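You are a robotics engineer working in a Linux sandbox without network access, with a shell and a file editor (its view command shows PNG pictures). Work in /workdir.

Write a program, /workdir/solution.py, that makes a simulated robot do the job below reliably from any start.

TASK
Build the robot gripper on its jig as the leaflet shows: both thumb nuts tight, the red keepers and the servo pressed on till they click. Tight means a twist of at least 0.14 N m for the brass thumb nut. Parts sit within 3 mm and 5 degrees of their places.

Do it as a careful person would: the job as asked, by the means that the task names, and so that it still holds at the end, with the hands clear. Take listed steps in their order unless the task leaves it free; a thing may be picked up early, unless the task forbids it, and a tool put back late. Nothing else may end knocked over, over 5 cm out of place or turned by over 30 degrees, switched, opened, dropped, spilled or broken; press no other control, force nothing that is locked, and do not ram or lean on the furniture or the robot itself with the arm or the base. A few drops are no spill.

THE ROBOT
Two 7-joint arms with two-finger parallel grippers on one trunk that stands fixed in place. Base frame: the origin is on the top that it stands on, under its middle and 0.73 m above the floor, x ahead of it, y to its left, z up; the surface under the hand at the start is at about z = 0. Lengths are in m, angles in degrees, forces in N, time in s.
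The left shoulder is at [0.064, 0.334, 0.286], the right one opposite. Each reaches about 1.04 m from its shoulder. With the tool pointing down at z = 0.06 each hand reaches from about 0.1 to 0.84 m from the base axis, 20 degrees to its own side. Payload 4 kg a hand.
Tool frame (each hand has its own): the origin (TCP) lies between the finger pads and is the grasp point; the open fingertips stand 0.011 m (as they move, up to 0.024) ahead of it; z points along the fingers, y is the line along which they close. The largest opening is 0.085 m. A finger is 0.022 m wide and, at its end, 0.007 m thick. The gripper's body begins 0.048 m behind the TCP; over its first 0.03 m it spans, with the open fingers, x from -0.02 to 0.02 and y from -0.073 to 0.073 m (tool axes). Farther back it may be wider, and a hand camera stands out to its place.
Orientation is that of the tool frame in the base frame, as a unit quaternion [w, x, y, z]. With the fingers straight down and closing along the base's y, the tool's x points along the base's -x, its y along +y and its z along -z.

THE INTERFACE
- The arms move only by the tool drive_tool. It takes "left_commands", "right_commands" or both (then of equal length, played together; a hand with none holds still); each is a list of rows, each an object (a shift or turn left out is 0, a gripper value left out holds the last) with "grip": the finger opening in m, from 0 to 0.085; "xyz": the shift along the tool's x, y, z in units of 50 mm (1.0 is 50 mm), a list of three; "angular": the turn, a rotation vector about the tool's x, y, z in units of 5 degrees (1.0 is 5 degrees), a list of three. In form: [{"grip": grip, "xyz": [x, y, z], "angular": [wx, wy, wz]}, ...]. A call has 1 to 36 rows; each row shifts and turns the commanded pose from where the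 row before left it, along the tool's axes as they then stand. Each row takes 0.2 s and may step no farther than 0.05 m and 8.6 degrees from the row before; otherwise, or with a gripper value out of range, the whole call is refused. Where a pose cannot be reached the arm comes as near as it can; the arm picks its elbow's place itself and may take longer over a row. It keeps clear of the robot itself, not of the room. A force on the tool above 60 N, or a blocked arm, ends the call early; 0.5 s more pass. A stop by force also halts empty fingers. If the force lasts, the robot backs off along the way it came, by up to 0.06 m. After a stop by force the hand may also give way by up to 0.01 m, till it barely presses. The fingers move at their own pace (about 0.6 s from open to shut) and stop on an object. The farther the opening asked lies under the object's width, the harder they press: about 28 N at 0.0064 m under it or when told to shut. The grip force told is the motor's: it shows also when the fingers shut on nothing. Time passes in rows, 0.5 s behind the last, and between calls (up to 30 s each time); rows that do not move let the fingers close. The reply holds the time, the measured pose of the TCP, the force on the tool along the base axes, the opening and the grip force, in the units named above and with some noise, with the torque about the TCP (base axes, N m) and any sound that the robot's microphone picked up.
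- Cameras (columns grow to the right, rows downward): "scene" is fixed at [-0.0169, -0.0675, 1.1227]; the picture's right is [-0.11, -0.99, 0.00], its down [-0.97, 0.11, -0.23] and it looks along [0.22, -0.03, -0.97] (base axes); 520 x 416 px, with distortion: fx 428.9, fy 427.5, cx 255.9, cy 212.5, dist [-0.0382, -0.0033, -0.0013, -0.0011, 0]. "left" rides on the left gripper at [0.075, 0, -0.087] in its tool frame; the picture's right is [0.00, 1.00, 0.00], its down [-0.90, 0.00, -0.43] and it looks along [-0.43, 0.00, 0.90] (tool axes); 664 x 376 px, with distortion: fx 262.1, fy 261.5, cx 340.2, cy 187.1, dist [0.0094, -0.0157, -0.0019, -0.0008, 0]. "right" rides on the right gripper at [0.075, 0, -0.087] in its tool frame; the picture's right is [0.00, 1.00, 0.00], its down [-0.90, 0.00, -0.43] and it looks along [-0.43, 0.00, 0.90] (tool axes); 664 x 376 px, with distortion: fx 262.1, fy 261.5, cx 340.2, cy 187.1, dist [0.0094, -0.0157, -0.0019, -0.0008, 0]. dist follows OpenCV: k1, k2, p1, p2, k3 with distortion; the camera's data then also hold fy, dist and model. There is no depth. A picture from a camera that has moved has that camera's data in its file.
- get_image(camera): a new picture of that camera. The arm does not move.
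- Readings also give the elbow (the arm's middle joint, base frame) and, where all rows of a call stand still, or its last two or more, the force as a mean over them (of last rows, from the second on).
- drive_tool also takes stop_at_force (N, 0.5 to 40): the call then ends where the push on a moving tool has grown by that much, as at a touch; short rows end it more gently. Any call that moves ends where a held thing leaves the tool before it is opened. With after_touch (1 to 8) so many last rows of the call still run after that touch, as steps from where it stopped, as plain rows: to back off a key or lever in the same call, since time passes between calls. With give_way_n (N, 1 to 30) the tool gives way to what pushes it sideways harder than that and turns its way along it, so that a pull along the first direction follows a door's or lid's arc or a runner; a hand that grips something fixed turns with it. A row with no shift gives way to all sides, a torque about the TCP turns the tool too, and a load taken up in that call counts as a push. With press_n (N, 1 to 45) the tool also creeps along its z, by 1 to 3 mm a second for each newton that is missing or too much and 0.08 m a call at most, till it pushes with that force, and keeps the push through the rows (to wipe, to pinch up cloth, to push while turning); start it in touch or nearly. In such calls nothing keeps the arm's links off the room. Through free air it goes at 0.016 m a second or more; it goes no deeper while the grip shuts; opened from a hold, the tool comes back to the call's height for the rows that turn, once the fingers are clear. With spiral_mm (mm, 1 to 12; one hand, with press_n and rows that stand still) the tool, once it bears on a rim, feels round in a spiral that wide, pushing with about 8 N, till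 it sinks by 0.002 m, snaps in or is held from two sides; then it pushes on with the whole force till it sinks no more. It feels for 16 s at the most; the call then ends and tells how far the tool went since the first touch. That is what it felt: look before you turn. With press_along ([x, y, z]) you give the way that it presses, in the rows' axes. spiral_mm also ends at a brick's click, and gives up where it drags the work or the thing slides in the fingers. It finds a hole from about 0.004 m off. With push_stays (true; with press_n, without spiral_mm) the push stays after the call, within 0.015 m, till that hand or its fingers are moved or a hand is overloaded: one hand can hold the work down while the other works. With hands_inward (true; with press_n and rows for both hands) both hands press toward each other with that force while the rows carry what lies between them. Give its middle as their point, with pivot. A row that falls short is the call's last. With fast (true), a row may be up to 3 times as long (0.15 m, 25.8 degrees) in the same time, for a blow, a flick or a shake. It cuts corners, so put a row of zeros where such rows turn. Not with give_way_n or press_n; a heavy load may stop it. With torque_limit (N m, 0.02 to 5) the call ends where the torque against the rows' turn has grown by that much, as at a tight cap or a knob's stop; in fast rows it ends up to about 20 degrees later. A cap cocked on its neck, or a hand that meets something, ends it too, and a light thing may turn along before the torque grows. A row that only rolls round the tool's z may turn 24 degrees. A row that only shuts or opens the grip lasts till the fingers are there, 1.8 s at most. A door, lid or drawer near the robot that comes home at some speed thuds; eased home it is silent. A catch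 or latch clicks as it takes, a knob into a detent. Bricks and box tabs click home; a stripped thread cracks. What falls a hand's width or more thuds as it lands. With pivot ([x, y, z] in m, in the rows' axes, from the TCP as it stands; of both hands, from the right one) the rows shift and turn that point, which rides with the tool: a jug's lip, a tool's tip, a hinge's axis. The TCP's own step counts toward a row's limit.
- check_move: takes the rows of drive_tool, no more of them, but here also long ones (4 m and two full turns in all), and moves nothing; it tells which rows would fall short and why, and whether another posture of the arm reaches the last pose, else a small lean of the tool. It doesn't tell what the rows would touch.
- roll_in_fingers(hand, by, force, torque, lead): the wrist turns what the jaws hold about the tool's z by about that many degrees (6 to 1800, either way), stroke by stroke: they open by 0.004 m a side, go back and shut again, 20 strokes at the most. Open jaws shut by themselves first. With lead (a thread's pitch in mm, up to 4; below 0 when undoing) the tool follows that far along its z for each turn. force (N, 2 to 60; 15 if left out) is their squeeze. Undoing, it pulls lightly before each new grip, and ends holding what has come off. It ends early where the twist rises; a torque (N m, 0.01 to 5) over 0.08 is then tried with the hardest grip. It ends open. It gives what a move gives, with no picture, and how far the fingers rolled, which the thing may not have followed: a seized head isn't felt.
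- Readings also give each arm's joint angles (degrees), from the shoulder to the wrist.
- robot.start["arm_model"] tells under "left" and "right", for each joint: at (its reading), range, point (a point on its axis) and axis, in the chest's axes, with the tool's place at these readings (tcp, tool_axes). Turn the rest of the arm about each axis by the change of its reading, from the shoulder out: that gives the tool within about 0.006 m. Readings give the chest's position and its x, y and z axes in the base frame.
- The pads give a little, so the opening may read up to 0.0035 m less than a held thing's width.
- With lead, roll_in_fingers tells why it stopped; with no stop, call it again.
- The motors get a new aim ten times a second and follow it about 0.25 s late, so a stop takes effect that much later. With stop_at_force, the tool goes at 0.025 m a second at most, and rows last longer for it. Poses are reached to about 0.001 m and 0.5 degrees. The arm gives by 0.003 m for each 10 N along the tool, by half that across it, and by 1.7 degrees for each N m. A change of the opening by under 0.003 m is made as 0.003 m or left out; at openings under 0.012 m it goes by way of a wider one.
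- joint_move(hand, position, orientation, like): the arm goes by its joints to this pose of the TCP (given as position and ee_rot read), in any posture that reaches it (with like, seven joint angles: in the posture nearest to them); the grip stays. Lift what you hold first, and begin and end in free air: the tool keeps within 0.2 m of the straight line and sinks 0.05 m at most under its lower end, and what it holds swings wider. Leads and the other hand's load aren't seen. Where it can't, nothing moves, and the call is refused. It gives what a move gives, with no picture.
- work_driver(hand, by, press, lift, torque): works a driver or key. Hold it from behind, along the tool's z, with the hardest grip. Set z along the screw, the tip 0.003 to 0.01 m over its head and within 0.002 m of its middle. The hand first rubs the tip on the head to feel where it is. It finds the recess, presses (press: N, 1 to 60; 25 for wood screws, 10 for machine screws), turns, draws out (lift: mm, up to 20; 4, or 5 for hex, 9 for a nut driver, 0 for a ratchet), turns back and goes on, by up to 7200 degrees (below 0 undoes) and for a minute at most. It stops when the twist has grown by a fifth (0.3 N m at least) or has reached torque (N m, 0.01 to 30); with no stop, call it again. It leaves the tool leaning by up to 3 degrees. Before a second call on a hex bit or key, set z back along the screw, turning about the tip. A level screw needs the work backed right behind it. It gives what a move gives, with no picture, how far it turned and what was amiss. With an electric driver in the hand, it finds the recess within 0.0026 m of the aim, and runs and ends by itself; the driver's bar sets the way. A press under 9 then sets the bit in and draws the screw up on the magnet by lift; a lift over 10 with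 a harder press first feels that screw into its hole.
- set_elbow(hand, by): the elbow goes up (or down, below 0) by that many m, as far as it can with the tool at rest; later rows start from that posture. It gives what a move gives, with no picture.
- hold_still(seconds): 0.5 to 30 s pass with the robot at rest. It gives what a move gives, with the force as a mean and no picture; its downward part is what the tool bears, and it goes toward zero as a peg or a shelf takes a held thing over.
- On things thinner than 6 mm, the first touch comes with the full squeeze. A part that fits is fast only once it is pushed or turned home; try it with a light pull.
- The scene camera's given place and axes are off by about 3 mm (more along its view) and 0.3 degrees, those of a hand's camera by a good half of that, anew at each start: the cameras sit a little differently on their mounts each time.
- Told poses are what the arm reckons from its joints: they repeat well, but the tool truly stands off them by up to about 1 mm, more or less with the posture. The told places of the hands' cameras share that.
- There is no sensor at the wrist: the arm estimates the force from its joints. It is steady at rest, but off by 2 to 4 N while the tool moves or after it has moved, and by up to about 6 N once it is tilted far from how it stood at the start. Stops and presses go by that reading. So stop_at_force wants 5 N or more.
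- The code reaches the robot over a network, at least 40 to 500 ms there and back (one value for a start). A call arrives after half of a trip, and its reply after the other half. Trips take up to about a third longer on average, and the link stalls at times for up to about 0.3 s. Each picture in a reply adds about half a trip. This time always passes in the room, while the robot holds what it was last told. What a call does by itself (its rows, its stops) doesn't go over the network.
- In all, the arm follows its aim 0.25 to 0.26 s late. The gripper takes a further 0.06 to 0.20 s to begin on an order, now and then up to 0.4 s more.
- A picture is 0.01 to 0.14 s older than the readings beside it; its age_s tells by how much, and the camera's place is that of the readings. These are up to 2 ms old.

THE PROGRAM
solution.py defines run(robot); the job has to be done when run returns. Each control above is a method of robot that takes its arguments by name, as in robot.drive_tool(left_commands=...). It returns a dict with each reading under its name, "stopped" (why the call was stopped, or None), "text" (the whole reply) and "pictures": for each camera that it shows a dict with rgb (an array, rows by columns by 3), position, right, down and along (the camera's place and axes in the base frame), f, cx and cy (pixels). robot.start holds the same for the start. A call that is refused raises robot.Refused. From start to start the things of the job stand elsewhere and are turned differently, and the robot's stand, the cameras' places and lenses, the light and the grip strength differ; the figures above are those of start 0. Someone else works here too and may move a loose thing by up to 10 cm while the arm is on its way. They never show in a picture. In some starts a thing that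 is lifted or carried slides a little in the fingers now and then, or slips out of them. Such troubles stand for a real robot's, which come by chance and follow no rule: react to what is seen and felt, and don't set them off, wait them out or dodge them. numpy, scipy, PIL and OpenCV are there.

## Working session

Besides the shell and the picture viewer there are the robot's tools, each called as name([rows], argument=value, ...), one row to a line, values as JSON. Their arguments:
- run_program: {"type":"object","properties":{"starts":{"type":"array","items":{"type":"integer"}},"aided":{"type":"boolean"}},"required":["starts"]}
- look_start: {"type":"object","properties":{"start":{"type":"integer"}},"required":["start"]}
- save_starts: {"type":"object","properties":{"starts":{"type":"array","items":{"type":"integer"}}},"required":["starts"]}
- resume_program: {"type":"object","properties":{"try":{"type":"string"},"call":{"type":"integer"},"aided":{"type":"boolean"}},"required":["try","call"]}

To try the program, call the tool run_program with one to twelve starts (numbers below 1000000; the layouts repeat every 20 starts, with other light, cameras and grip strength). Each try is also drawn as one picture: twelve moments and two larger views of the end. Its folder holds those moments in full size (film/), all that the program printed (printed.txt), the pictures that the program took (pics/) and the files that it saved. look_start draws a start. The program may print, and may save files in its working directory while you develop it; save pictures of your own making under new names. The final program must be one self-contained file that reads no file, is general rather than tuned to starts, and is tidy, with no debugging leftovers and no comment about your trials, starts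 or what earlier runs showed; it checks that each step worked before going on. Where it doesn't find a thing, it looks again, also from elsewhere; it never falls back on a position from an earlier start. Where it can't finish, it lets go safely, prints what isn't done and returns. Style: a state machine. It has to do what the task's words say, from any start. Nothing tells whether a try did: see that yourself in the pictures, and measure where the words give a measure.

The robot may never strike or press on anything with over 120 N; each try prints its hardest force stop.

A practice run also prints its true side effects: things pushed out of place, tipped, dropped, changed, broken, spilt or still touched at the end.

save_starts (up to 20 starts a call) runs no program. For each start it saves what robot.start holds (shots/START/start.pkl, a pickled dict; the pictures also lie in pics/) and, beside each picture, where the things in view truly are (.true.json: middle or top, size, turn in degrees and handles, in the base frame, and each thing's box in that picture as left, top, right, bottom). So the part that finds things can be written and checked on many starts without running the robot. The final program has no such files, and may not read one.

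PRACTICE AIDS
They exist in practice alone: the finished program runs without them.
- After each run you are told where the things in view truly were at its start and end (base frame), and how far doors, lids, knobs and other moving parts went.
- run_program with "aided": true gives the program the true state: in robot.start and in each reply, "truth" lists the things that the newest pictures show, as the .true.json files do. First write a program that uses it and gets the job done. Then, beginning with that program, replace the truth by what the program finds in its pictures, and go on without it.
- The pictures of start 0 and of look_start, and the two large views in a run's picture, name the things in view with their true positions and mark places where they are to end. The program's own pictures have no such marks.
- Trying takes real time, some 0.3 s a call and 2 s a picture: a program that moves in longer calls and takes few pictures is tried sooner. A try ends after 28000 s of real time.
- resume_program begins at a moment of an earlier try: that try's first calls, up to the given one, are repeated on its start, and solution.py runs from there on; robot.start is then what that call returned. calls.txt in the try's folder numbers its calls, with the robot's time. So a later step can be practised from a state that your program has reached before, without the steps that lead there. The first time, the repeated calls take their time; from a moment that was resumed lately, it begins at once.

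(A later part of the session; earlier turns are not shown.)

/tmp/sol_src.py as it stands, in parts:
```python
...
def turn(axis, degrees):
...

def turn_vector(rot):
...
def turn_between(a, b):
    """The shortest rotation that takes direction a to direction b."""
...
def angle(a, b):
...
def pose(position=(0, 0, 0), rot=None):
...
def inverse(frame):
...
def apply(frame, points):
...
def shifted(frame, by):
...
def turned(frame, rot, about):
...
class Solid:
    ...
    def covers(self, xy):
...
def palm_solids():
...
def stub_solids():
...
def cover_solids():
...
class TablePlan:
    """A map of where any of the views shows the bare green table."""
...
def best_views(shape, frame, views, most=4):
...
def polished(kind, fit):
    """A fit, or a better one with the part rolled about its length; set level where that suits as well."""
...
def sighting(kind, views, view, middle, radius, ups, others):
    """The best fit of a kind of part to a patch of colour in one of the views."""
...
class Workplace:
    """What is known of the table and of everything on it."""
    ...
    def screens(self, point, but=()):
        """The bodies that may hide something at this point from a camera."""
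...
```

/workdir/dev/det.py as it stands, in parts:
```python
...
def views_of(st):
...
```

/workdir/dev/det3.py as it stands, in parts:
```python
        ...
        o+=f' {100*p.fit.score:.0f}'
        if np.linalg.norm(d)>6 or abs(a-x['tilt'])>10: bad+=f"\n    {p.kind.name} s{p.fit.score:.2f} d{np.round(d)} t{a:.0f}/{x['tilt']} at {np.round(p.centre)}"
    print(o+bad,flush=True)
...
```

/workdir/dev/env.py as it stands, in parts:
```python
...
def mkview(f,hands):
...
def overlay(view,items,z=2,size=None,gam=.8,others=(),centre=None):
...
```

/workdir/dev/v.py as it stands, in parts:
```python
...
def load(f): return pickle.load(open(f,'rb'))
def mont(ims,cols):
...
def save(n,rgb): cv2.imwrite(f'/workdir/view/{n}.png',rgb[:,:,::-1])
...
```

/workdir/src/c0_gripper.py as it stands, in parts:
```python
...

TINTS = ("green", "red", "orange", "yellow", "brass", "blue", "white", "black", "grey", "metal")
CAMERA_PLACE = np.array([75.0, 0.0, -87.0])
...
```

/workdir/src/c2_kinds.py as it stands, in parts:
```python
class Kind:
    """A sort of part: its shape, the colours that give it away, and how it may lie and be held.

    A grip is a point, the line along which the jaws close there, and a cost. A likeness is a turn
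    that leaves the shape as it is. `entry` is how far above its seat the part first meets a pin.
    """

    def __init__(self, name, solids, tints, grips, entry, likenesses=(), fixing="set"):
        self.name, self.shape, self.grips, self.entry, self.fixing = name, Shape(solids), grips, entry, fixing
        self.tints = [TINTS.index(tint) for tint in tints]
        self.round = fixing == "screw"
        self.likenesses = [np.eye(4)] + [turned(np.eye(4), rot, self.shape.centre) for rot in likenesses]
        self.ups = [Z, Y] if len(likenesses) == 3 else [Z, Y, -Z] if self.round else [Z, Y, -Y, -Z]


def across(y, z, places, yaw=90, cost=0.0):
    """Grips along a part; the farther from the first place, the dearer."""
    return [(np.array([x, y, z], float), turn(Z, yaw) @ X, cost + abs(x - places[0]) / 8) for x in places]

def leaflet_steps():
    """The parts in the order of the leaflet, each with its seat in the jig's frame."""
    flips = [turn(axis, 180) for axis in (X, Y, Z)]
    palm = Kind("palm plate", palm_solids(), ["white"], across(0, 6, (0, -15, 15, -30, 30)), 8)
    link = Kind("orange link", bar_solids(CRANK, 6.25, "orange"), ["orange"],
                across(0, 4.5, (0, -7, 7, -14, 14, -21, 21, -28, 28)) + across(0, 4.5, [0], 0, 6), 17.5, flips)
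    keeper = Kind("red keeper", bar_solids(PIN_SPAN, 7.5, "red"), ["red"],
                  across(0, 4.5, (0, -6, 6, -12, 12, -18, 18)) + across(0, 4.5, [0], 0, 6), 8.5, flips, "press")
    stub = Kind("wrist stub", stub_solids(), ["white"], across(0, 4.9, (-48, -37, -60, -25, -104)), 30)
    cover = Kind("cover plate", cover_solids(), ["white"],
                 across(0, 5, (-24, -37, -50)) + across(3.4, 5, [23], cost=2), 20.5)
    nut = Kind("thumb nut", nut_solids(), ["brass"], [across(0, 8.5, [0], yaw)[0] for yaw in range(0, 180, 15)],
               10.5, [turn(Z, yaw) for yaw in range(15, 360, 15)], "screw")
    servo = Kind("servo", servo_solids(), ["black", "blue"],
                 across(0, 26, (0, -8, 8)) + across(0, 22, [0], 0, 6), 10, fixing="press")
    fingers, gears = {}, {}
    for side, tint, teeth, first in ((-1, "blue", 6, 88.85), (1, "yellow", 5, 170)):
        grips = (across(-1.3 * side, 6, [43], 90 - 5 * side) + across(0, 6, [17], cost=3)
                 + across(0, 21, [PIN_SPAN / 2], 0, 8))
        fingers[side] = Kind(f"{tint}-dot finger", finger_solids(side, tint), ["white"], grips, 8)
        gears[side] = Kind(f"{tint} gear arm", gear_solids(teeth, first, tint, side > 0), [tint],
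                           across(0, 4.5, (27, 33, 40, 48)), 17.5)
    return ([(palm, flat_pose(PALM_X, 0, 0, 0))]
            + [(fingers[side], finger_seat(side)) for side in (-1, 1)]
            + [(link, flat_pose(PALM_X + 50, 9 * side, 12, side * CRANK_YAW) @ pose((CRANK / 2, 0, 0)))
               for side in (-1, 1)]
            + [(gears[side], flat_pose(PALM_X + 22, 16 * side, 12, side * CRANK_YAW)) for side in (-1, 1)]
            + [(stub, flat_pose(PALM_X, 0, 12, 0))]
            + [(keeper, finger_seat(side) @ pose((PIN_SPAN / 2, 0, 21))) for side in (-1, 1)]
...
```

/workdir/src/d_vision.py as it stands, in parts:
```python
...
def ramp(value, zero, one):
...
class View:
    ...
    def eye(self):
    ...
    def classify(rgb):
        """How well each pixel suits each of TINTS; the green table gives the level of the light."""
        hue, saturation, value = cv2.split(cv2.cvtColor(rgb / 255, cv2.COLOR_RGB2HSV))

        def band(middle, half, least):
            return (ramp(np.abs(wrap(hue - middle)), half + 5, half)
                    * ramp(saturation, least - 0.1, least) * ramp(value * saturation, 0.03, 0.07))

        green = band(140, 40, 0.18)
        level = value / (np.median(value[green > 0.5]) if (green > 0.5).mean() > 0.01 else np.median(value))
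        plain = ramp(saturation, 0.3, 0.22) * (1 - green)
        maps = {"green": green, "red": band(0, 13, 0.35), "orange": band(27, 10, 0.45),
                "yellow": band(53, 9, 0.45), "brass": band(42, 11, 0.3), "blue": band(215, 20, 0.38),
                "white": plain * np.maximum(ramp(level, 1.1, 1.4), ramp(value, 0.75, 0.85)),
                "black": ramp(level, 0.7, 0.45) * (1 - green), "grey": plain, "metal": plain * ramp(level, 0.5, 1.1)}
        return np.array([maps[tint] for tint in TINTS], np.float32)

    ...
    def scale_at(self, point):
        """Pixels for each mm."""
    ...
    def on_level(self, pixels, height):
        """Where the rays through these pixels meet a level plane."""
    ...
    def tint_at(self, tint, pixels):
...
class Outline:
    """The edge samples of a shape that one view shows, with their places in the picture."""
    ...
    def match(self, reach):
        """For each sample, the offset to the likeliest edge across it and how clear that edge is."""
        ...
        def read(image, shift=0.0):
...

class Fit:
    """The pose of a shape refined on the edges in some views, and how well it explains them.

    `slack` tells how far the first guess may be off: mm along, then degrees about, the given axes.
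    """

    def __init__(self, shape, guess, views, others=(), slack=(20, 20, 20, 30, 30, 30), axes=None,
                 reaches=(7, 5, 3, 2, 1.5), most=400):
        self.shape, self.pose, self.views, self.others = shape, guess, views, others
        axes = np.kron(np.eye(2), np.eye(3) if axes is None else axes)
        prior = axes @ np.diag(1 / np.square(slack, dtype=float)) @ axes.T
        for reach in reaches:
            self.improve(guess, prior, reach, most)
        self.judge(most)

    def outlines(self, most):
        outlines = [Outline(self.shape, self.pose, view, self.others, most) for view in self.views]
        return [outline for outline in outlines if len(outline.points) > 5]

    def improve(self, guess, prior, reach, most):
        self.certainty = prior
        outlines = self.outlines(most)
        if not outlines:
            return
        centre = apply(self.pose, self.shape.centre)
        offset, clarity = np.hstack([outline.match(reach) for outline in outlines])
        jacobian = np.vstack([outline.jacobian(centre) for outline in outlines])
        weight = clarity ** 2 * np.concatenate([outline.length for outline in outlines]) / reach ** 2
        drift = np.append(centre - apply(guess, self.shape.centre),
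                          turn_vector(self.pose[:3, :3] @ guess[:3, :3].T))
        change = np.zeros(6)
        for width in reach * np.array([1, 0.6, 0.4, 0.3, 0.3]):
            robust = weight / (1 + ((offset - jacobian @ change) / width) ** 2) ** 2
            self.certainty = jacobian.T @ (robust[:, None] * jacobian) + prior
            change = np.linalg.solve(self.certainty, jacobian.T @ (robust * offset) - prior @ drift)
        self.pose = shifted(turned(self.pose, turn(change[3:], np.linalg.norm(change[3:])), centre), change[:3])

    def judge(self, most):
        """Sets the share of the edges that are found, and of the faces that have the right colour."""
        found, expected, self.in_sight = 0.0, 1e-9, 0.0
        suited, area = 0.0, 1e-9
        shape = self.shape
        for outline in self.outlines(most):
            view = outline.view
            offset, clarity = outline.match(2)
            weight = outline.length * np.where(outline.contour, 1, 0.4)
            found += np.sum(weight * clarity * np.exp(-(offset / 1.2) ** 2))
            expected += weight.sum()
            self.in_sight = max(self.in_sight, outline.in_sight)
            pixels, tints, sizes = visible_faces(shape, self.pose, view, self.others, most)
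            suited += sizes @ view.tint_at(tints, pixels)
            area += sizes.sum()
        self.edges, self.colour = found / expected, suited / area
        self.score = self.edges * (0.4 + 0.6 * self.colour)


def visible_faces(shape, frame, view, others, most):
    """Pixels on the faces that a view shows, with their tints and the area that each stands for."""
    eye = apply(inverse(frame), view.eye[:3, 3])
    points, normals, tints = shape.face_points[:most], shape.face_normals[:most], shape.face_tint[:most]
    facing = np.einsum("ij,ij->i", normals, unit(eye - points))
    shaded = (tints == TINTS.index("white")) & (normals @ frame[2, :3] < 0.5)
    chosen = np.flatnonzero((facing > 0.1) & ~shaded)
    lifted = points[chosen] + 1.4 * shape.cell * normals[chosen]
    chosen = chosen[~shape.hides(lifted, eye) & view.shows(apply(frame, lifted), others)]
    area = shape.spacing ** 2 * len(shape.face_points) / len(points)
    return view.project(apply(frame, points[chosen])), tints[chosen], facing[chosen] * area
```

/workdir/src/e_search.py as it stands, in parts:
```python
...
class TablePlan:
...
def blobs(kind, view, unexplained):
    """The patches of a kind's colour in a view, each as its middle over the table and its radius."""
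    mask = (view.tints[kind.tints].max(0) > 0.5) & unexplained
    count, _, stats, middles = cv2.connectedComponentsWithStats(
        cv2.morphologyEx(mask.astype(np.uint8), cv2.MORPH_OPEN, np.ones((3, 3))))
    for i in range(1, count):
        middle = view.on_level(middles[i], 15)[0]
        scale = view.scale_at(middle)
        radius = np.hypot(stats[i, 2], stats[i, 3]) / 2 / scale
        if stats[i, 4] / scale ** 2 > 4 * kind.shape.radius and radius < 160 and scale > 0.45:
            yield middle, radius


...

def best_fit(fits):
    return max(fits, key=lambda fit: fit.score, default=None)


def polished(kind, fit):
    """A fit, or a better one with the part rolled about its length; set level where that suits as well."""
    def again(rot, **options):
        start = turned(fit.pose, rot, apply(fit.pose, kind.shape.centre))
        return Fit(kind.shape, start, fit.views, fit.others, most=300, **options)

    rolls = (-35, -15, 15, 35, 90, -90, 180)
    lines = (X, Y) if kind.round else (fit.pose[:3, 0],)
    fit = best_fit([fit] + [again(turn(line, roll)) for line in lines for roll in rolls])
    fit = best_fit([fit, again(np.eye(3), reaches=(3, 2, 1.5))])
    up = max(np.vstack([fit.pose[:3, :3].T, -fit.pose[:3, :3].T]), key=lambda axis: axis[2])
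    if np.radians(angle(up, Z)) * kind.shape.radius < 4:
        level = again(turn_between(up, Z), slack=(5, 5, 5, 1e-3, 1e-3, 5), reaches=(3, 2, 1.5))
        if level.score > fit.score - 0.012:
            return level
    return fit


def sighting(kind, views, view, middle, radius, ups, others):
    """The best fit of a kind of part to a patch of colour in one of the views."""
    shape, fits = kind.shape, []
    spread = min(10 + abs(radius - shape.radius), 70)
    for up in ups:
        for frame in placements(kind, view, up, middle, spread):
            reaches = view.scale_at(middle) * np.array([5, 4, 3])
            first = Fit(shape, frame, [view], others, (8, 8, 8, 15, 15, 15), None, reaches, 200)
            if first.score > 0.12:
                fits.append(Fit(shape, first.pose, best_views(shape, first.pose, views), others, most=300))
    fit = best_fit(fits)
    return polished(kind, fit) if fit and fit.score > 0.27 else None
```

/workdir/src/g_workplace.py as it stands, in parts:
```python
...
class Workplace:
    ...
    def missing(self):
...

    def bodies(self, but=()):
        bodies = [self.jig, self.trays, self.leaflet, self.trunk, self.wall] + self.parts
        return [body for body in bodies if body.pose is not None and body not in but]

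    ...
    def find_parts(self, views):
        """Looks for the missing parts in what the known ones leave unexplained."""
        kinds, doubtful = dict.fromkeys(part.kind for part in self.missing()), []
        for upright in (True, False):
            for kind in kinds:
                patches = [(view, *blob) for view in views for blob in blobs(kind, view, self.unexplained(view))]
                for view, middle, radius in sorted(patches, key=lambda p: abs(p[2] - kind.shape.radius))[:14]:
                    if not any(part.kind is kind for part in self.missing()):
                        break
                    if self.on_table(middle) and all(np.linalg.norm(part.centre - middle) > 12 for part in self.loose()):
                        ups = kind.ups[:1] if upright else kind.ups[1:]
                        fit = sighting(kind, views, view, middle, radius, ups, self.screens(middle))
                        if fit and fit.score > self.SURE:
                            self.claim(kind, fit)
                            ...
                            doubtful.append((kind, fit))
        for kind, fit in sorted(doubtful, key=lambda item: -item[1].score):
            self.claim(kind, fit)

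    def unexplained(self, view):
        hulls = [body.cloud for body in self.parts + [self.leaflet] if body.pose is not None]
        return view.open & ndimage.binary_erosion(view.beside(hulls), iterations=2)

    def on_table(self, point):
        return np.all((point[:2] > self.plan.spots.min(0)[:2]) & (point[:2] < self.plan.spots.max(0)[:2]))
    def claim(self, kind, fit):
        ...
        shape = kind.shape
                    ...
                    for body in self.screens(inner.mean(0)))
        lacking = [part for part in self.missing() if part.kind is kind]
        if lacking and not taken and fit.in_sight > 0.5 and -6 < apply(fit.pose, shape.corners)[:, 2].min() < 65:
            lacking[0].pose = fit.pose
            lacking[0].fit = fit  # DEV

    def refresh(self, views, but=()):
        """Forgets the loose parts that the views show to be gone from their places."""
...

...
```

View /workdir/view/a.png

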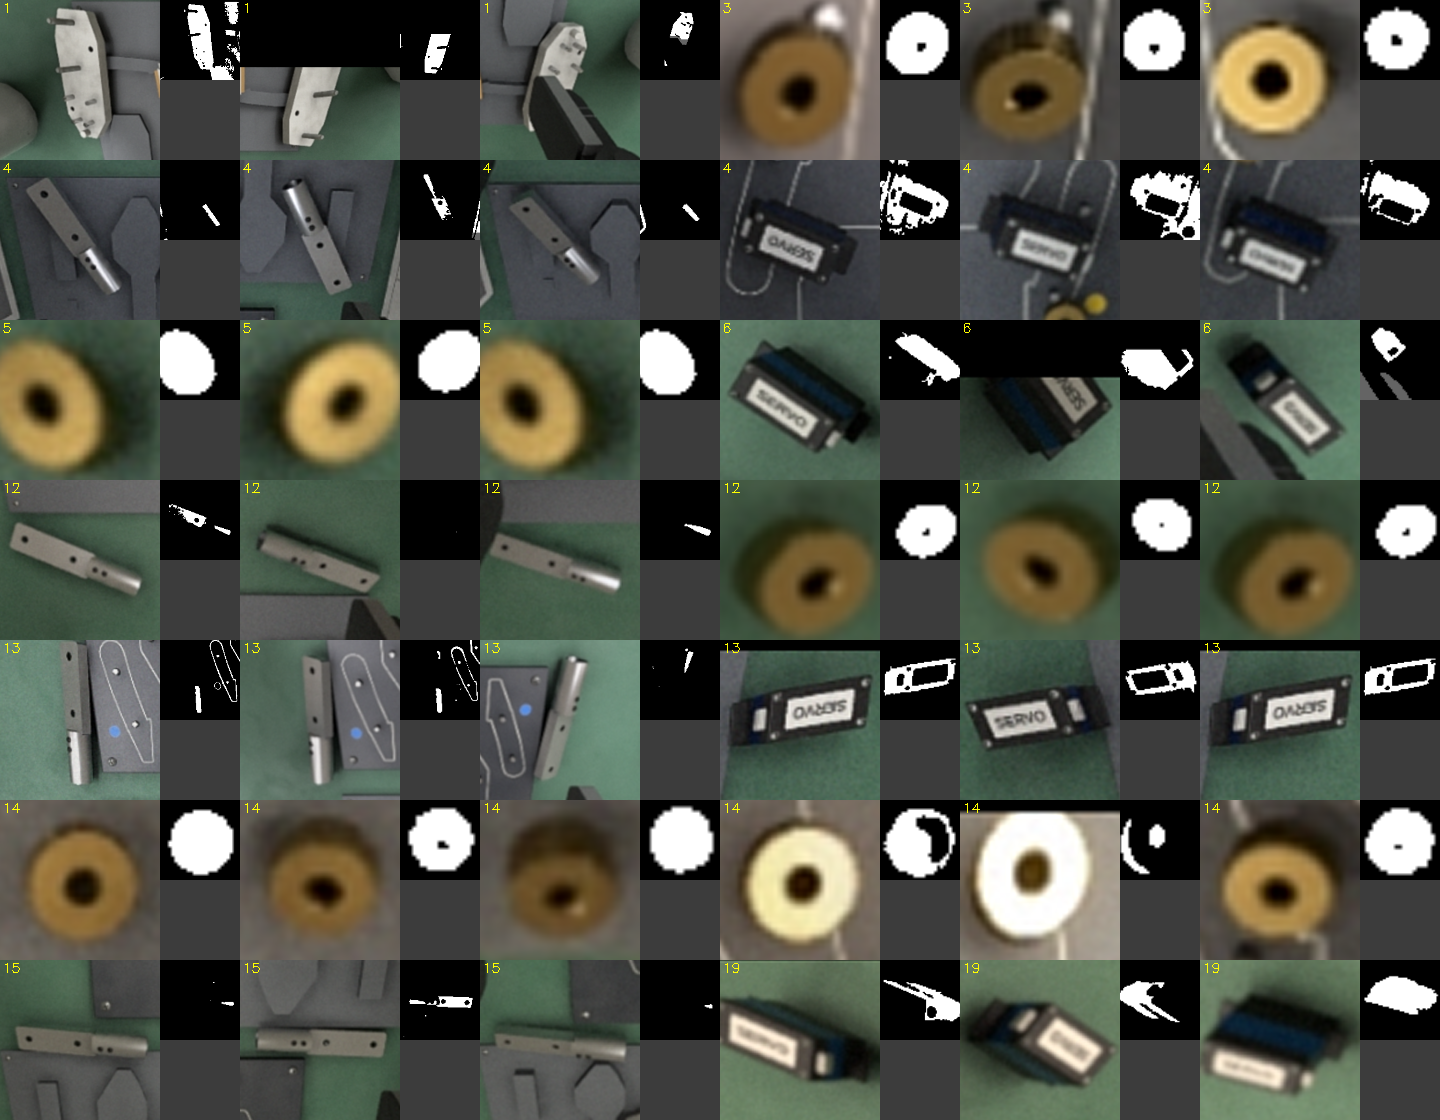

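```bash
cd /workdir && cat > dev/ed.py <<'E'
def ed(f,*pairs):
    p='/workdir/src/'+f if '/' not in f else f; s=open(p).read()
    for a,b in zip(pairs[::2],pairs[1::2]):
        assert s.count(a)==1,(f,s.count(a),a[:70])
        s=s.replace(a,b)
    open(p,'w').write(s)
E
cd dev && python3 - <<'E'
from ed import ed
ed('c0_gripper.py','"white", "black"','"white", "bright", "black"')
ed('d_vision.py','''                "black": ramp(level, 0.7, 0.45) * (1 - green), "grey": plain, "metal": plain * ramp(level, 0.5, 1.1)}''',
'''                "bright": plain * np.maximum(ramp(level, 1.5, 1.7), ramp(value, 0.8, 0.9)),
                "black": ramp(level, 0.85, 0.55) * (1 - green), "grey": plain, "metal": plain}''',
'''        self.score = self.edges * (0.4 + 0.6 * self.colour)
''','''        self.score = self.edges * (0.4 + 0.6 * self.colour)
        self.evidence = self.score * (expected / max(len(self.views), 1)) ** 0.45
''')
ed('e_search.py','''    mask = (view.tints[kind.tints].max(0) > 0.5) & unexplained
    count, _, stats, middles = cv2.connectedComponentsWithStats(
        cv2.morphologyEx(mask.astype(np.uint8), cv2.MORPH_OPEN, np.ones((3, 3))))
    for i in range(1, count):
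        middle = view.on_level(middles[i], 15)[0]
        scale = view.scale_at(middle)
        radius = np.hypot(stats[i, 2], stats[i, 3]) / 2 / scale
        if stats[i, 4] / scale ** 2 > 4 * kind.shape.radius and radius < 160 and scale > 0.45:
            yield middle, radius
''','''    for tint in kind.tints:
        mask = ((view.tints[tint] > 0.5) & unexplained).astype(np.uint8)
        _, _, stats, middles = cv2.connectedComponentsWithStats(cv2.morphologyEx(mask, cv2.MORPH_OPEN, None))
        for (_, _, width, height, area), middle in zip(stats[1:], view.on_level(middles, 15)[1:]):
            scale = view.scale_at(middle)
            radius = np.hypot(width, height) / 2 / scale
            if area / scale ** 2 > 50 + kind.shape.radius and radius < 160 and scale > 0.5:
                yield middle, radius
''','''def best_fit(fits):
    return max(fits, key=lambda fit: fit.score, default=None)
''','''def best_fit(kind, fits):
    """The fit with the most evidence; a plain underside suits too easily, so it counts for less."""
    return max(fits, key=lambda fit: fit.evidence * (0.93 if kind.tilt(fit.pose) > 135 else 1), default=None)
''','best_fit([fit] + [','best_fit(kind, [fit] + [','best_fit([fit, again','best_fit(kind, [fit, again','best_fit(fits)\n    return','best_fit(kind, fits)\n    return',
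'''    spread = min(10 + abs(radius - shape.radius), 70)
''','''    spread = min(12 + abs(radius - shape.radius), 70)
''')
ed('c2_kinds.py','''[Z, Y, -Y, -Z]
''','''[Z, Y, -Y, -Z]

    def tilt(self, frame):
        """How far from upright a part of this kind lies."""
        return min(angle((frame @ likeness)[:3, 2], Z) for likeness in self.likenesses[:4])
''','palm_solids(), ["white"]','palm_solids(), white','stub_solids(), ["white"]','stub_solids(), ["white", "metal"]','cover_solids(), ["white"]','cover_solids(), white','tint), ["white"]','tint), white','["black", "blue"]','["black", "blue", "bright"]',
'''    flips = [turn(axis, 180) for axis in (X, Y, Z)]
''','''    flips, white = [turn(axis, 180) for axis in (X, Y, Z)], ["bright", "white"]
''')
ed('g_workplace.py','''                patches = [(view, *blob) for view in views for blob in blobs(kind, view, self.unexplained(view))]
                for view, middle, radius in sorted(patches, key=lambda p: abs(p[2] - kind.shape.radius))[:14]:''',
'''                patches = [(view, middle, radius) for view in views if self.lacks(kind)
                           for middle, radius in blobs(kind, view, self.unexplained(view)) if self.on_table(middle)]
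                for view, middle, radius in sorted(patches, key=lambda p: abs(p[2] - kind.shape.radius))[:30]:''',
'''                    if not any(part.kind is kind for part in self.missing()):
                        break
                    if self.on_table(middle) and all(''','''                    if self.lacks(kind) and all(''',
'if fit and fit.score > self.SURE:','if fit and fit.score > self.SURE and kind.tilt(fit.pose) < 50:',
'''        hulls = [body.cloud for body in self.parts + [self.leaflet] if body.pose is not None]
''','''        hulls = [body.cloud for body in self.parts + [self.leaflet] if body.pose is not None]
        hulls += [np.vstack([np.insert(post.rings[0], 2, z, 1) for z in (0, 0.6 * view.eye[2, 3])])
                  for post in self.trunk.shape.solids]
''','''    def bodies(self''','''    def lacks(self, kind):
        return [part for part in self.missing() if part.kind is kind]

    def bodies(self''','lacking = [part for part in self.missing() if part.kind is kind]','lacking = self.lacks(kind)',
'key=lambda item: -item[1].score):','key=lambda item: item[0].tilt(item[1].pose) / 2000 - item[1].score):')
ed('/workdir/dev/det3.py',"abs(a-x['tilt'])>10","abs(a-x['tilt'])>(22 if len(p.kind.likenesses)==4 else 12)")
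E
cd ..; cat > dev/both.sh <<'E'
timeout 560 python3 $1 0 1 2 3 4 5 6 7 8 9 > /tmp/o0 2>&1 & timeout 560 python3 $1 10 11 12 13 14 15 16 17 18 19 > /tmp/o1 2>&1; wait; cat /tmp/o0 /tmp/o1 | grep -v ^models
E
sh dev/both.sh dev/det3.py
```

```text
0 6+19s leaf [ 2. -2.] -0.3 wall 740 | 77 66 70 87 80 61 59 68 77 79 63 68 58 51
1 6+25s leaf [2. 1.] -0.3 wall 688 | 79 56 64 82 78 69 64 54 73 75 68 51 50 64
    thumb nut s0.51 d[ 3. -1. -1.] t23/0 at [445.  57.   6.]
    thumb nut s0.50 d[-2.  0. -1.] t13/0 at [ 258. -107.   14.]
2 6+13s leaf [3. 1.] 0.3 wall 744 | 69 73 70 77 85 59 64 73 80 79 52 57 65 57
3 5+13s leaf [2. 0.] -0.1 wall 688 | 64 66 56 77 74 59 62 71 78 70 55 71 63 60
4 6+28s leaf [2. 0.] 0.3 wall 740 | 75 58 66 65 67 66 55 64 68 71 61 56 60 52
5 6+23s leaf [ 2. -1.] -0.2 wall 740 | 67 62 59 68 76 57 65 55 70 72 58 61 -- --
    MISSING thumb nut [([0.176, -0.053, 0.007], 0), ([0.178, -0.392, 0.007], 0)]
    MISSING servo [([0.344, -0.003, 0.027], 7)]
6 6+13s leaf [1. 0.] 0.3 wall 736 | 69 59 65 75 76 63 61 66 76 74 60 61 70 55
7 6+18s leaf [1. 2.] 0.1 wall 740 | 73 69 70 83 73 63 64 56 80 84 68 70 70 56
8 6+21s leaf [2. 1.] 0.4 wall 740 | 68 73 68 74 68 56 62 64 63 64 68 63 61 45
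9 7+31s leaf [1. 0.] 0.2 wall 740 | 75 67 62 66 79 60 75 68 66 70 71 67 50 55
10 6+43s leaf [3. 2.] 0.4 wall 692 | 70 61 58 80 79 58 55 60 64 62 58 59 60 44
11 6+16s leaf [ 2. -0.] 0.1 wall 740 | 68 60 63 75 69 54 68 62 71 67 56 46 -- 56
    MISSING thumb nut [([0.515, -0.216, 0.007], 0), ([0.517, -0.168, 0.007], 0)]
12 6+11s leaf [ 1. -0.] -0.2 wall 740 | 66 56 59 78 74 64 52 58 72 82 56 64 63 58
    thumb nut s0.63 d[ 1.  0. -0.] t12/0 at [373. -69.  15.]
13 6+22s leaf [2. 0.] -0.2 wall 740 | 75 66 67 77 82 53 58 54 69 70 64 53 44 54
14 6+15s leaf [ 3. -2.] -0.0 wall 740 | 74 69 60 84 84 54 65 63 78 76 55 53 71 53
15 6+18s leaf [1. 1.] 0.3 wall 736 | 80 70 63 74 82 67 58 54 71 76 64 69 50 61
16 6+30s leaf [2. 0.] -0.4 wall 740 | 79 67 65 67 72 54 67 53 75 71 63 56 58 49
17 7+20s leaf [ 3. -1.] -0.2 wall 740 | 68 60 62 83 81 59 62 53 73 79 65 73 36 59
    thumb nut s0.36 d[-3. -0.  1.] t23/0 at [ 179. -112.    8.]
18 6+35s leaf [ 2. -0.] 0.2 wall 740 | 80 71 68 74 70 46 54 54 72 68 68 59 55 37
19 6+27s leaf [2. 1.] -0.5 wall 688 | 78 66 68 67 67 55 47 53 72 59 66 56 66 37
```

```bash
cd /workdir/dev && python3 - <<'E'
from ed import ed
p='/workdir/src/d_vision.py'; s=open(p).read()
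a=s.index('class Fit:'); b=s.index('def visible_faces')
s=s[:a]+'''class Fit:
    """The pose of a shape refined on the edges in some views, and how well it explains them.

    `slack` tells how far the first guess may be off: mm along, then degrees about, the given axes.
    Each picture may be shifted by a pixel or so, since the arm stands a little off its told pose.
    """

    def __init__(self, shape, guess, views, others=(), slack=(20, 20, 20, 30, 30, 30), axes=None,
                 reaches=(7, 5, 3, 2, 1.5), most=400):
        self.shape, self.pose, self.views, self.others = shape, guess, views, others
        self.shifts = np.zeros((len(views), 2))
        axes = np.kron(np.eye(2), np.eye(3) if axes is None else axes)
        prior = np.eye(6 + self.shifts.size) * (1.0 if len(views) > 1 else 1e4)
        prior[:6, :6] = self.certainty = axes @ np.diag(1 / np.square(slack, dtype=float)) @ axes.T
        for reach in reaches:
            self.improve(guess, prior, reach, most)
        self.judge(most)

    def outlines(self, most):
        for i, view in enumerate(self.views):
            outline = Outline(self.shape, self.pose, view, self.others, most)
            outline.pixels += self.shifts[i]
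            if len(outline.points) > 5:
                yield i, outline

    def improve(self, guess, prior, reach, most):
        centre, rows = apply(self.pose, self.shape.centre), []
        for i, outline in self.outlines(most):
            offset, clarity = outline.match(reach)
            rows.append(np.column_stack([offset, clarity ** 2 * outline.length / reach ** 2, outline.jacobian(centre),
                                         np.kron(np.eye(len(self.views))[i], outline.outward)]))
        if not rows:
            return
        rows = np.vstack(rows)
        offset, weight, jacobian = rows[:, 0], rows[:, 1], rows[:, 2:]
        drift = np.concatenate([centre - apply(guess, self.shape.centre),
                                turn_vector(self.pose[:3, :3] @ guess[:3, :3].T), self.shifts.ravel()])
        change = np.zeros(len(drift))
        for width in reach * np.array([1, 0.6, 0.4, 0.3, 0.3]):
            robust = weight / (1 + ((offset - jacobian @ change) / width) ** 2) ** 2
            doubt = np.linalg.inv(jacobian.T @ (robust[:, None] * jacobian) + prior)
            change = doubt @ (jacobian.T @ (robust * offset) - prior @ drift)
        self.certainty = np.linalg.inv(doubt[:6, :6])
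        self.shifts += change[6:].reshape(-1, 2)
        self.pose = shifted(turned(self.pose, turn(change[3:6], np.linalg.norm(change[3:6])), centre), change[:3])

    def judge(self, most):
        """Sets the share of the edges that are found, and of the faces that have the right colour."""
        found, expected, suited, area, self.in_sight = 0.0, 1e-9, 0.0, 1e-9, 0.0
        for i, outline in self.outlines(most):
            offset, clarity = outline.match(2)
            weight = outline.length * np.where(outline.contour, 1, 0.4)
            found += np.sum(weight * clarity * np.exp(-(offset / 1.2) ** 2))
            expected += weight.sum()
            self.in_sight = max(self.in_sight, outline.in_sight)
            pixels, tints, sizes = visible_faces(self.shape, self.pose, outline.view, self.others, most)
            suited += sizes @ outline.view.tint_at(tints, pixels + self.shifts[i])
            area += sizes.sum()
        self.edges, self.colour = found / expected, suited / area
        self.score = self.edges * (0.4 + 0.6 * self.colour)
        self.evidence = self.score * (expected / max(len(self.views), 1)) ** 0.45


'''+s[b:]
open(p,'w').write(s)
ed('/workdir/dev/det3.py',"(22 if len(p.kind.likenesses)==4 else 12)","(15 if len(p.kind.likenesses)==4 else 10)")
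E
cd ..; sh dev/both.sh dev/det3.py
```

```text
0 6+14s leaf [ 2. -2.] -0.2 wall 740 | 78 71 72 90 85 62 67 67 79 80 68 77 59 64
    orange link s0.85 d[-2. -1.  1.] t74/90 at [ 250. -398.   11.]
1 5+15s leaf [2. 1.] -0.4 wall 688 | 82 64 69 83 80 70 77 66 81 82 69 55 61 71
    thumb nut s0.55 d[ 3. -0. -1.] t21/0 at [445.  58.   6.]
2 5+13s leaf [3. 0.] 0.1 wall 744 | 74 75 71 79 86 58 66 77 83 82 56 62 65 66
    thumb nut s0.62 d[ 2.  0. -0.] t11/0 at [413. -48.   7.]
3 5+12s leaf [ 2. -0.] -0.1 wall 688 | 69 75 59 84 90 61 69 75 81 70 63 76 70 68
    red keeper s0.70 d[-2. -1. -1.] t24/0 at [ 218. -476.   16.]
4 5+18s leaf [2. 0.] 0.2 wall 740 | 76 62 68 73 71 69 59 65 74 74 65 60 64 62
5 5+22s leaf [ 2. -0.] -0.2 wall 740 | 70 78 64 70 78 65 66 53 73 75 61 65 -- --
    MISSING thumb nut [([0.176, -0.053, 0.007], 0), ([0.178, -0.392, 0.007], 0)]
    MISSING servo [([0.344, -0.003, 0.027], 7)]
6 6+11s leaf [ 1. -0.] 0.2 wall 736 | 76 63 67 75 86 68 61 72 84 81 62 66 76 68
7 5+18s leaf [1. 0.] 0.2 wall 740 | 74 69 72 85 74 65 66 62 84 88 68 74 79 63
8 6+11s leaf [2. 1.] 0.4 wall 740 | 72 74 71 81 81 55 63 65 67 70 70 65 66 54
    orange link s0.81 d[-0.  1. -1.] t15/0 at [ 259. -185.    8.]
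9 5+23s leaf [1. 0.] 0.1 wall 740 | 77 68 62 81 88 67 75 70 71 75 71 52 71 59
10 6+44s leaf [3. 2.] 0.4 wall 692 | 76 62 58 87 86 66 60 62 73 67 58 67 63 50
    orange link s0.86 d[-0. -0.  0.] t72/90 at [ 240. -204.   10.]
11 5+10s leaf [2. 1.] 0.2 wall 740 | 74 60 65 79 80 70 70 62 78 72 57 59 69 64
    thumb nut s0.69 d[ 4.  1. -5.] t0/0 at [ 521. -167.    2.]
12 6+11s leaf [ 1. -1.] -0.2 wall 740 | 68 60 61 81 75 65 60 58 77 85 58 66 74 65
13 5+21s leaf [1. 0.] -0.2 wall 740 | 78 68 68 80 88 67 64 59 73 76 69 57 50 68
14 5+12s leaf [ 3. -1.] -0.1 wall 740 | 79 75 72 88 89 56 67 68 80 79 61 56 73 57
15 6+16s leaf [1. 2.] 0.3 wall 736 | 83 70 69 81 85 71 68 56 75 80 64 75 52 62
16 6+25s leaf [3. 1.] -0.4 wall 740 | 82 73 69 73 79 70 72 71 78 78 70 68 70 54
    orange link s0.73 d[-0. -1.  1.] t15/0 at [ 258. -280.   10.]
17 5+17s leaf [ 2. -1.] -0.3 wall 740 | 72 67 69 88 83 61 65 63 79 83 70 76 52 61
    orange link s0.83 d[-2. -1.  1.] t74/90 at [ 249. -390.   11.]
18 6+34s leaf [2. 1.] -0.0 wall 740 | 81 72 74 80 71 49 57 63 76 74 71 58 62 42
19 6+33s leaf [2. 1.] -0.5 wall 688 | 81 70 71 69 68 53 49 58 75 62 69 58 66 49
    red keeper s0.62 d[-1.  1.  1.] t21/0 at [ 219. -324.   18.]
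```

```bash
cd /workdir && cat >> dev/det.py <<'E'
SH=[np.array([62.4,334.8,286.]),np.array([62.4,-334.8,286.])]
def world(st,W=None,views=True):
    W=W or Workplace(SH); d=pickle.load(open(f'/workdir/view/world{st}.pkl','rb'))
    for p,q in zip(W.parts,d['poses']): p.pose=q; p.mounted=False
    W.jig.pose=W.trays.pose=d['jig']; W.leaflet.pose=d['leaflet']; W.wall.pose=d['wall']; W.plan=TablePlan.__new__(TablePlan); W.plan.__dict__=d['plan']
    if not views: return W
    vs,h,tr=views_of(st)
    for k in h: h[k].camera_error=d['err'][k]
    return W,vs,tr
K={k.name:k for k in KINDS}
E
cat > /tmp/a.py <<'E'
import sys; sys.path.insert(0,'/workdir/dev')
from det import *
ims=[]
W,vs,tr=world(5)
for n,p in (('thumb nut',(178,-392,7)),('thumb nut',(176,-53,7)),('servo',(344,-3,27))):
    k=K[n]
    for v in vs:
        for m,r in blobs(k,v,W.unexplained(v)):
            if np.linalg.norm(m-p)<40:
                f=sighting(k,vs,v,m,r,[Z],W.screens(m)); print(n,v.name,m,r,f and (f.score,f.in_sight,apply(f.pose,k.shape.centre),k.tilt(f.pose)))
                if f and len(ims)<4: ims.append(overlay(v,[(k.shape,f.pose)],None,(300,300)))
W,vs,tr=world(0)
for p in W.parts[3:5]:
    for v in best_views(p.shape,p.pose,vs,2): ims.append(overlay(v,[(p.shape,p.pose)],None,(300,300)))
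h={v.hand.side:v.hand for v in vs}
for n,i in (('link',3),('link',4),('keeper',8),('keeper',9),('nut',11),('nut',12)):
    c=[mkview(f,h) for f in sorted(glob.glob(f'/workdir/runs/005_start0/{n}*.pkl'))]; p=W.parts[i]; c=best_views(p.shape,p.pose,c,5); o=''
    for a,b in itertools.combinations(c,2):
        f=Fit(p.shape,p.pose,[a,b],reaches=(10,7,5,3,2,1.5)); g=polished(p.kind,f); o+=f' {p.kind.tilt(f.pose):.0f}>{p.kind.tilt(g.pose):.0f},z{apply(g.pose,p.shape.centre)[2]:.1f}'
    print(n,np.round(p.centre),o)
save('a',mont(ims,4))
E
python3 /tmp/a.py
```

```text
models 0.7911300659179688
thumb nut right0 [ 177.24 -389.21   15.  ] 12.930989425084421 None
thumb nut right2 [ 178.98 -393.43   15.  ] 15.856412516244044 (np.float64(0.8552802580221682), np.float64(1.0), array([ 159.43, -389.55,  -20.62]), 29.076382720336934)
thumb nut right4 [ 178.74 -393.32   15.  ] 16.09239108190724 (np.float64(0.8567399011380321), np.float64(1.0), array([ 159.67, -389.58,  -20.18]), 28.90320625862506)
servo left0 [355.32  24.35  15.  ] 143.50346402174154 (np.float64(0.5604524904375996), np.float64(1.0), array([343.9 ,  -3.76,  27.07]), 6.615636891620563)
servo left4 [345.59  -3.93  15.  ] 8.231612491172589 (np.float64(0.5614930058729964), np.float64(1.0), array([343.89,  -3.76,  27.05]), 6.630320040402995)
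servo left4 [348.06 -40.8   15.  ] 7.661504931663923 (np.float64(0.5612885174688955), np.float64(1.0), array([343.9 ,  -3.76,  27.06]), 6.627082055373798)
servo right4 [329.79 -16.13  15.  ] 111.92128642696714 (np.float64(0.5603665682262188), np.float64(1.0), array([343.9 ,  -3.75,  27.08]), 6.6134738793089)
servo right4 [338.56   7.59  15.  ] 13.834844935496326 (np.float64(0.5606588288977333), np.float64(1.0), array([343.9 ,  -3.76,  27.07]), 6.625281198163051)
servo right5 [352.55  30.11  15.  ] 127.1638384645954 (np.float64(0.5601263362978217), np.float64(1.0), array([343.9 ,  -3.76,  27.08]), 6.614408307089342)
servo right5 [337.05 -11.02  15.  ] 11.364941377047549 (np.float64(0.5621000293504088), np.float64(1.0), array([343.89,  -3.77,  27.01]), 6.603199405614988)
servo right5 [345.06  18.71  15.  ] 13.897848577006322 (np.float64(0.5624215319998292), np.float64(1.0), array([343.88,  -3.81,  26.93]), 6.6957697644887375)
link [ 357. -415.   10.]  0>0,z9.3 0>0,z9.3 0>0,z9.4 0>0,z9.3 0>0,z8.9 1>0,z9.1 0>0,z8.8 1>0,z9.1 0>0,z9.2 1>0,z9.0
link [ 250. -398.   11.]  89>89,z11.7 89>89,z12.0 89>90,z10.9
keeper [ 269. -477.   17.]  0>0,z17.9 26>1,z17.8 0>0,z17.9 1>0,z17.2 1>0,z17.0 1>0,z17.6
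keeper [ 320. -477.   17.]  1>0,z17.4 1>0,z17.6 1>0,z17.4 1>0,z17.5 2>0,z17.3 1>0,z17.4 0>0,z17.2 0>0,z17.4 2>0,z17.5 2>0,z17.6
nut [314. -81.  14.]  4>0,z15.2 3>0,z14.4 3>0,z15.0 2>2,z15.6 4>4,z14.7 4>0,z15.3 4>0,z15.0 2>0,z12.5 0>0,z12.5 2>0,z12.5
nut [ 270. -128.   15.]  1>0,z15.6 2>0,z15.3 2>1,z15.8 1>0,z13.9 4>4,z15.7 2>2,z15.9
```

```bash
cd /workdir/dev && python3 - <<'E'
from ed import ed
ed('c2_kinds.py','''        self.tints = [TINTS.index(tint) for tint in tints]
''','''        self.marks = {TINTS.index(tint): radius for tint, radius in marks.items()}
''','solids, tints, grips','solids, marks, grips',
'''its shape, the colours that give it away, and how it may lie and be held.

    A grip is''','''its shape, the marks that give it away, and how it may lie and be held.

    A mark is the colour of a patch and its radius.
    A grip is''',
'["bright", "white"]\n','None\n','flips, white = [turn(axis, 180) for axis in (X, Y, Z)], None','flips = [turn(axis, 180) for axis in (X, Y, Z)]',
'palm_solids(), white','palm_solids(), {"bright": 78, "white": 78}','["orange"]','{"orange": 32}','["red"]','{"red": 25}','["white", "metal"]','{"white": 45, "metal": 64}',
'cover_solids(), white','cover_solids(), {"bright": 78, "white": 78}','["brass"]','{"brass": 15}','["black", "blue", "bright"]','{"black": 32, "blue": 20, "white": 15}','tint), white','tint), {"bright": 56, "white": 56}','side > 0), [tint]','side > 0), {tint: 40}')
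ed('e_search.py','for tint in kind.tints:','for tint, usual in kind.marks.items():','yield middle, radius\n','yield abs(np.log(radius / usual)), view, middle, radius\n',
'each as its middle over the table and its radius."""','each as how odd its size is, the view, its middle and radius."""',
'''    """The fit with the most evidence; a plain underside suits too easily, so it counts for less."""
    return max(fits, key=lambda fit: fit.evidence * (0.93 if kind.tilt(fit.pose) > 135 else 1), default=None)
''','''    """The fit above the table with the most evidence; a plain underside suits too easily and counts for less."""
    def merit(fit):
        lowest = apply(fit.pose, kind.shape.corners)[:, 2].min()
        return fit.evidence * (0.93 if kind.tilt(fit.pose) > 135 else 1) * (0.3 + 0.7 * ramp(lowest, -12, -3))

    return max(fits, key=merit, default=None)
''',
'''    up = max(np.vstack([fit.pose[:3, :3].T, -fit.pose[:3, :3].T]), key=lambda axis: axis[2])
    if np.radians(angle(up, Z)) * kind.shape.radius < 4:
        level = again(turn_between(up, Z), slack=(5, 5, 5, 1e-3, 1e-3, 5), reaches=(3, 2, 1.5))
        if level.score > fit.score - 0.012:
            return level
    return fit
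''','','''    fit = best_fit(kind, [fit, again(np''','''    return best_fit(kind, [fit, again(np''','; set level where that suits as well."""','."""')
ed('g_workplace.py','''                patches = [(view, middle, radius) for view in views if self.lacks(kind)
                           for middle, radius in blobs(kind, view, self.unexplained(view)) if self.on_table(middle)]
                for view, middle, radius in sorted(patches, key=lambda p: abs(p[2] - kind.shape.radius))[:30]:''',
'''                patches = [blob for view in views if self.lacks(kind)
                           for blob in blobs(kind, view, self.unexplained(view)) if self.on_table(blob[2])]
                for _, view, middle, radius in sorted(patches, key=lambda blob: blob[0])[:30]:''',
'''            lacking[0].pose = fit.pose
''','''            lacking[0].pose = self.rested(fit).pose
''','''    def refresh(self''','''    def rested(self, fit):
        """The part of a fit laid level on what is under it, where that suits the pictures as well."""
        shape = fit.shape
        up = max(np.vstack([fit.pose[:3, :3].T, -fit.pose[:3, :3].T]), key=lambda axis: axis[2])
        level = turned(fit.pose, turn_between(up, Z), apply(fit.pose, shape.centre))
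        points = apply(level, shape.face_points)
        sole = apply(inverse(self.jig.pose), points[points[:, 2] < points[:, 2].min() + 0.3])
        floor = max([self.jig.pose[2, 3] + solid.z1 for solid in self.jig.shape.solids + self.trays.shape.solids
                     if solid.covers(sole[:, :2]).mean() > 0.2], default=0)
        level = shifted(level, (floor - points[:, 2].min()) * Z)
        if np.abs(apply(level, shape.corners) - apply(fit.pose, shape.corners)).max() < 4:
            flat = Fit(shape, level, fit.views, fit.others, (5, 5, 1e-3, 1e-3, 1e-3, 5), None, (4, 3, 2, 1.5), 300)
            if flat.score > fit.score - 0.04:
                return flat
        return fit

    def refresh(self''')
E
cd ..; sh dev/both.sh dev/det3.py | cut -c1-150
```

```text
0 6+16s leaf [ 2. -2.] -0.2 wall 740 | 78 72 73 90 85 62 67 67 80 82 68 77 59 64
    orange link s0.85 d[-2. -1.  1.] t74/90 at [ 250. -398.   11.]
1 5+19s leaf [2. 1.] -0.4 wall 688 | 82 64 69 80 83 65 77 66 81 82 70 55 62 71
    thumb nut s0.55 d[ 3. -0. -1.] t20/0 at [445.  58.   6.]
2 6+21s leaf [3. 0.] 0.1 wall 744 | 74 75 71 79 86 60 66 77 81 83 57 67 62 66
3 6+12s leaf [ 2. -0.] -0.1 wall 688 | 70 75 59 84 90 67 69 76 82 70 63 77 70 68
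    red keeper s0.70 d[-3. -1. -1.] t25/0 at [ 217. -476.   16.]
4 6+18s leaf [2. 0.] 0.2 wall 740 | 76 61 68 73 71 70 59 65 74 74 65 60 65 62
5 6+18s leaf [ 2. -0.] -0.2 wall 740 | 70 78 64 70 78 65 66 53 73 75 61 63 69 56
    thumb nut s0.69 d[-3. -1. -5.] t2/0 at [ 175. -393.    2.]
6 6+14s leaf [ 1. -0.] 0.2 wall 736 | 76 63 67 76 86 68 61 72 84 81 62 76 66 65
7 7+20s leaf [1. 0.] 0.2 wall 740 | 74 69 73 85 74 65 66 62 88 84 69 79 74 63
8 6+11s leaf [2. 1.] 0.4 wall 740 | 72 74 71 81 81 55 62 66 70 67 71 65 66 54
    orange link s0.81 d[-0.  1. -1.] t16/0 at [ 259. -185.    8.]
9 6+24s leaf [1. 0.] 0.1 wall 740 | 77 68 62 88 82 67 76 70 70 75 71 71 52 59
10 6+52s leaf [3. 2.] 0.4 wall 692 | 76 62 58 87 86 67 60 62 67 73 58 64 66 50
    orange link s0.86 d[-0. -0.  0.] t72/90 at [ 240. -204.   10.]
11 6+12s leaf [2. 1.] 0.2 wall 740 | 74 60 65 82 79 64 70 62 78 72 58 69 59 64
    thumb nut s0.69 d[ 3.  1. -5.] t1/0 at [ 520. -167.    2.]
12 6+10s leaf [ 1. -1.] -0.2 wall 740 | 68 60 61 82 76 60 60 58 78 85 61 66 74 65
13 6+22s leaf [1. 0.] -0.2 wall 740 | 78 68 68 79 88 67 64 59 73 77 70 57 50 68
14 6+11s leaf [ 3. -1.] -0.1 wall 740 | 79 75 72 88 89 56 67 68 82 80 61 66 73 57
15 6+17s leaf [1. 2.] 0.3 wall 736 | 83 70 69 85 80 71 68 56 74 80 64 75 52 62
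16 8+30s leaf [3. 1.] -0.4 wall 740 | 82 73 69 79 73 70 71 71 78 78 71 68 70 54
    orange link s0.73 d[-0. -0.  1.] t15/0 at [ 258. -279.   10.]
17 6+16s leaf [ 2. -1.] -0.3 wall 740 | 73 67 69 88 83 62 65 63 79 84 70 76 52 61
    orange link s0.83 d[-2. -1.  1.] t74/90 at [ 249. -390.   11.]
18 6+35s leaf [2. 1.] -0.0 wall 740 | 81 71 74 80 71 49 57 63 74 75 71 63 58 50
19 8+27s leaf [2. 1.] -0.5 wall 688 | 81 70 71 69 68 53 48 58 74 62 69 58 66 49
    red keeper s0.62 d[-1.  1.  1.] t21/0 at [ 219. -324.   18.]
```

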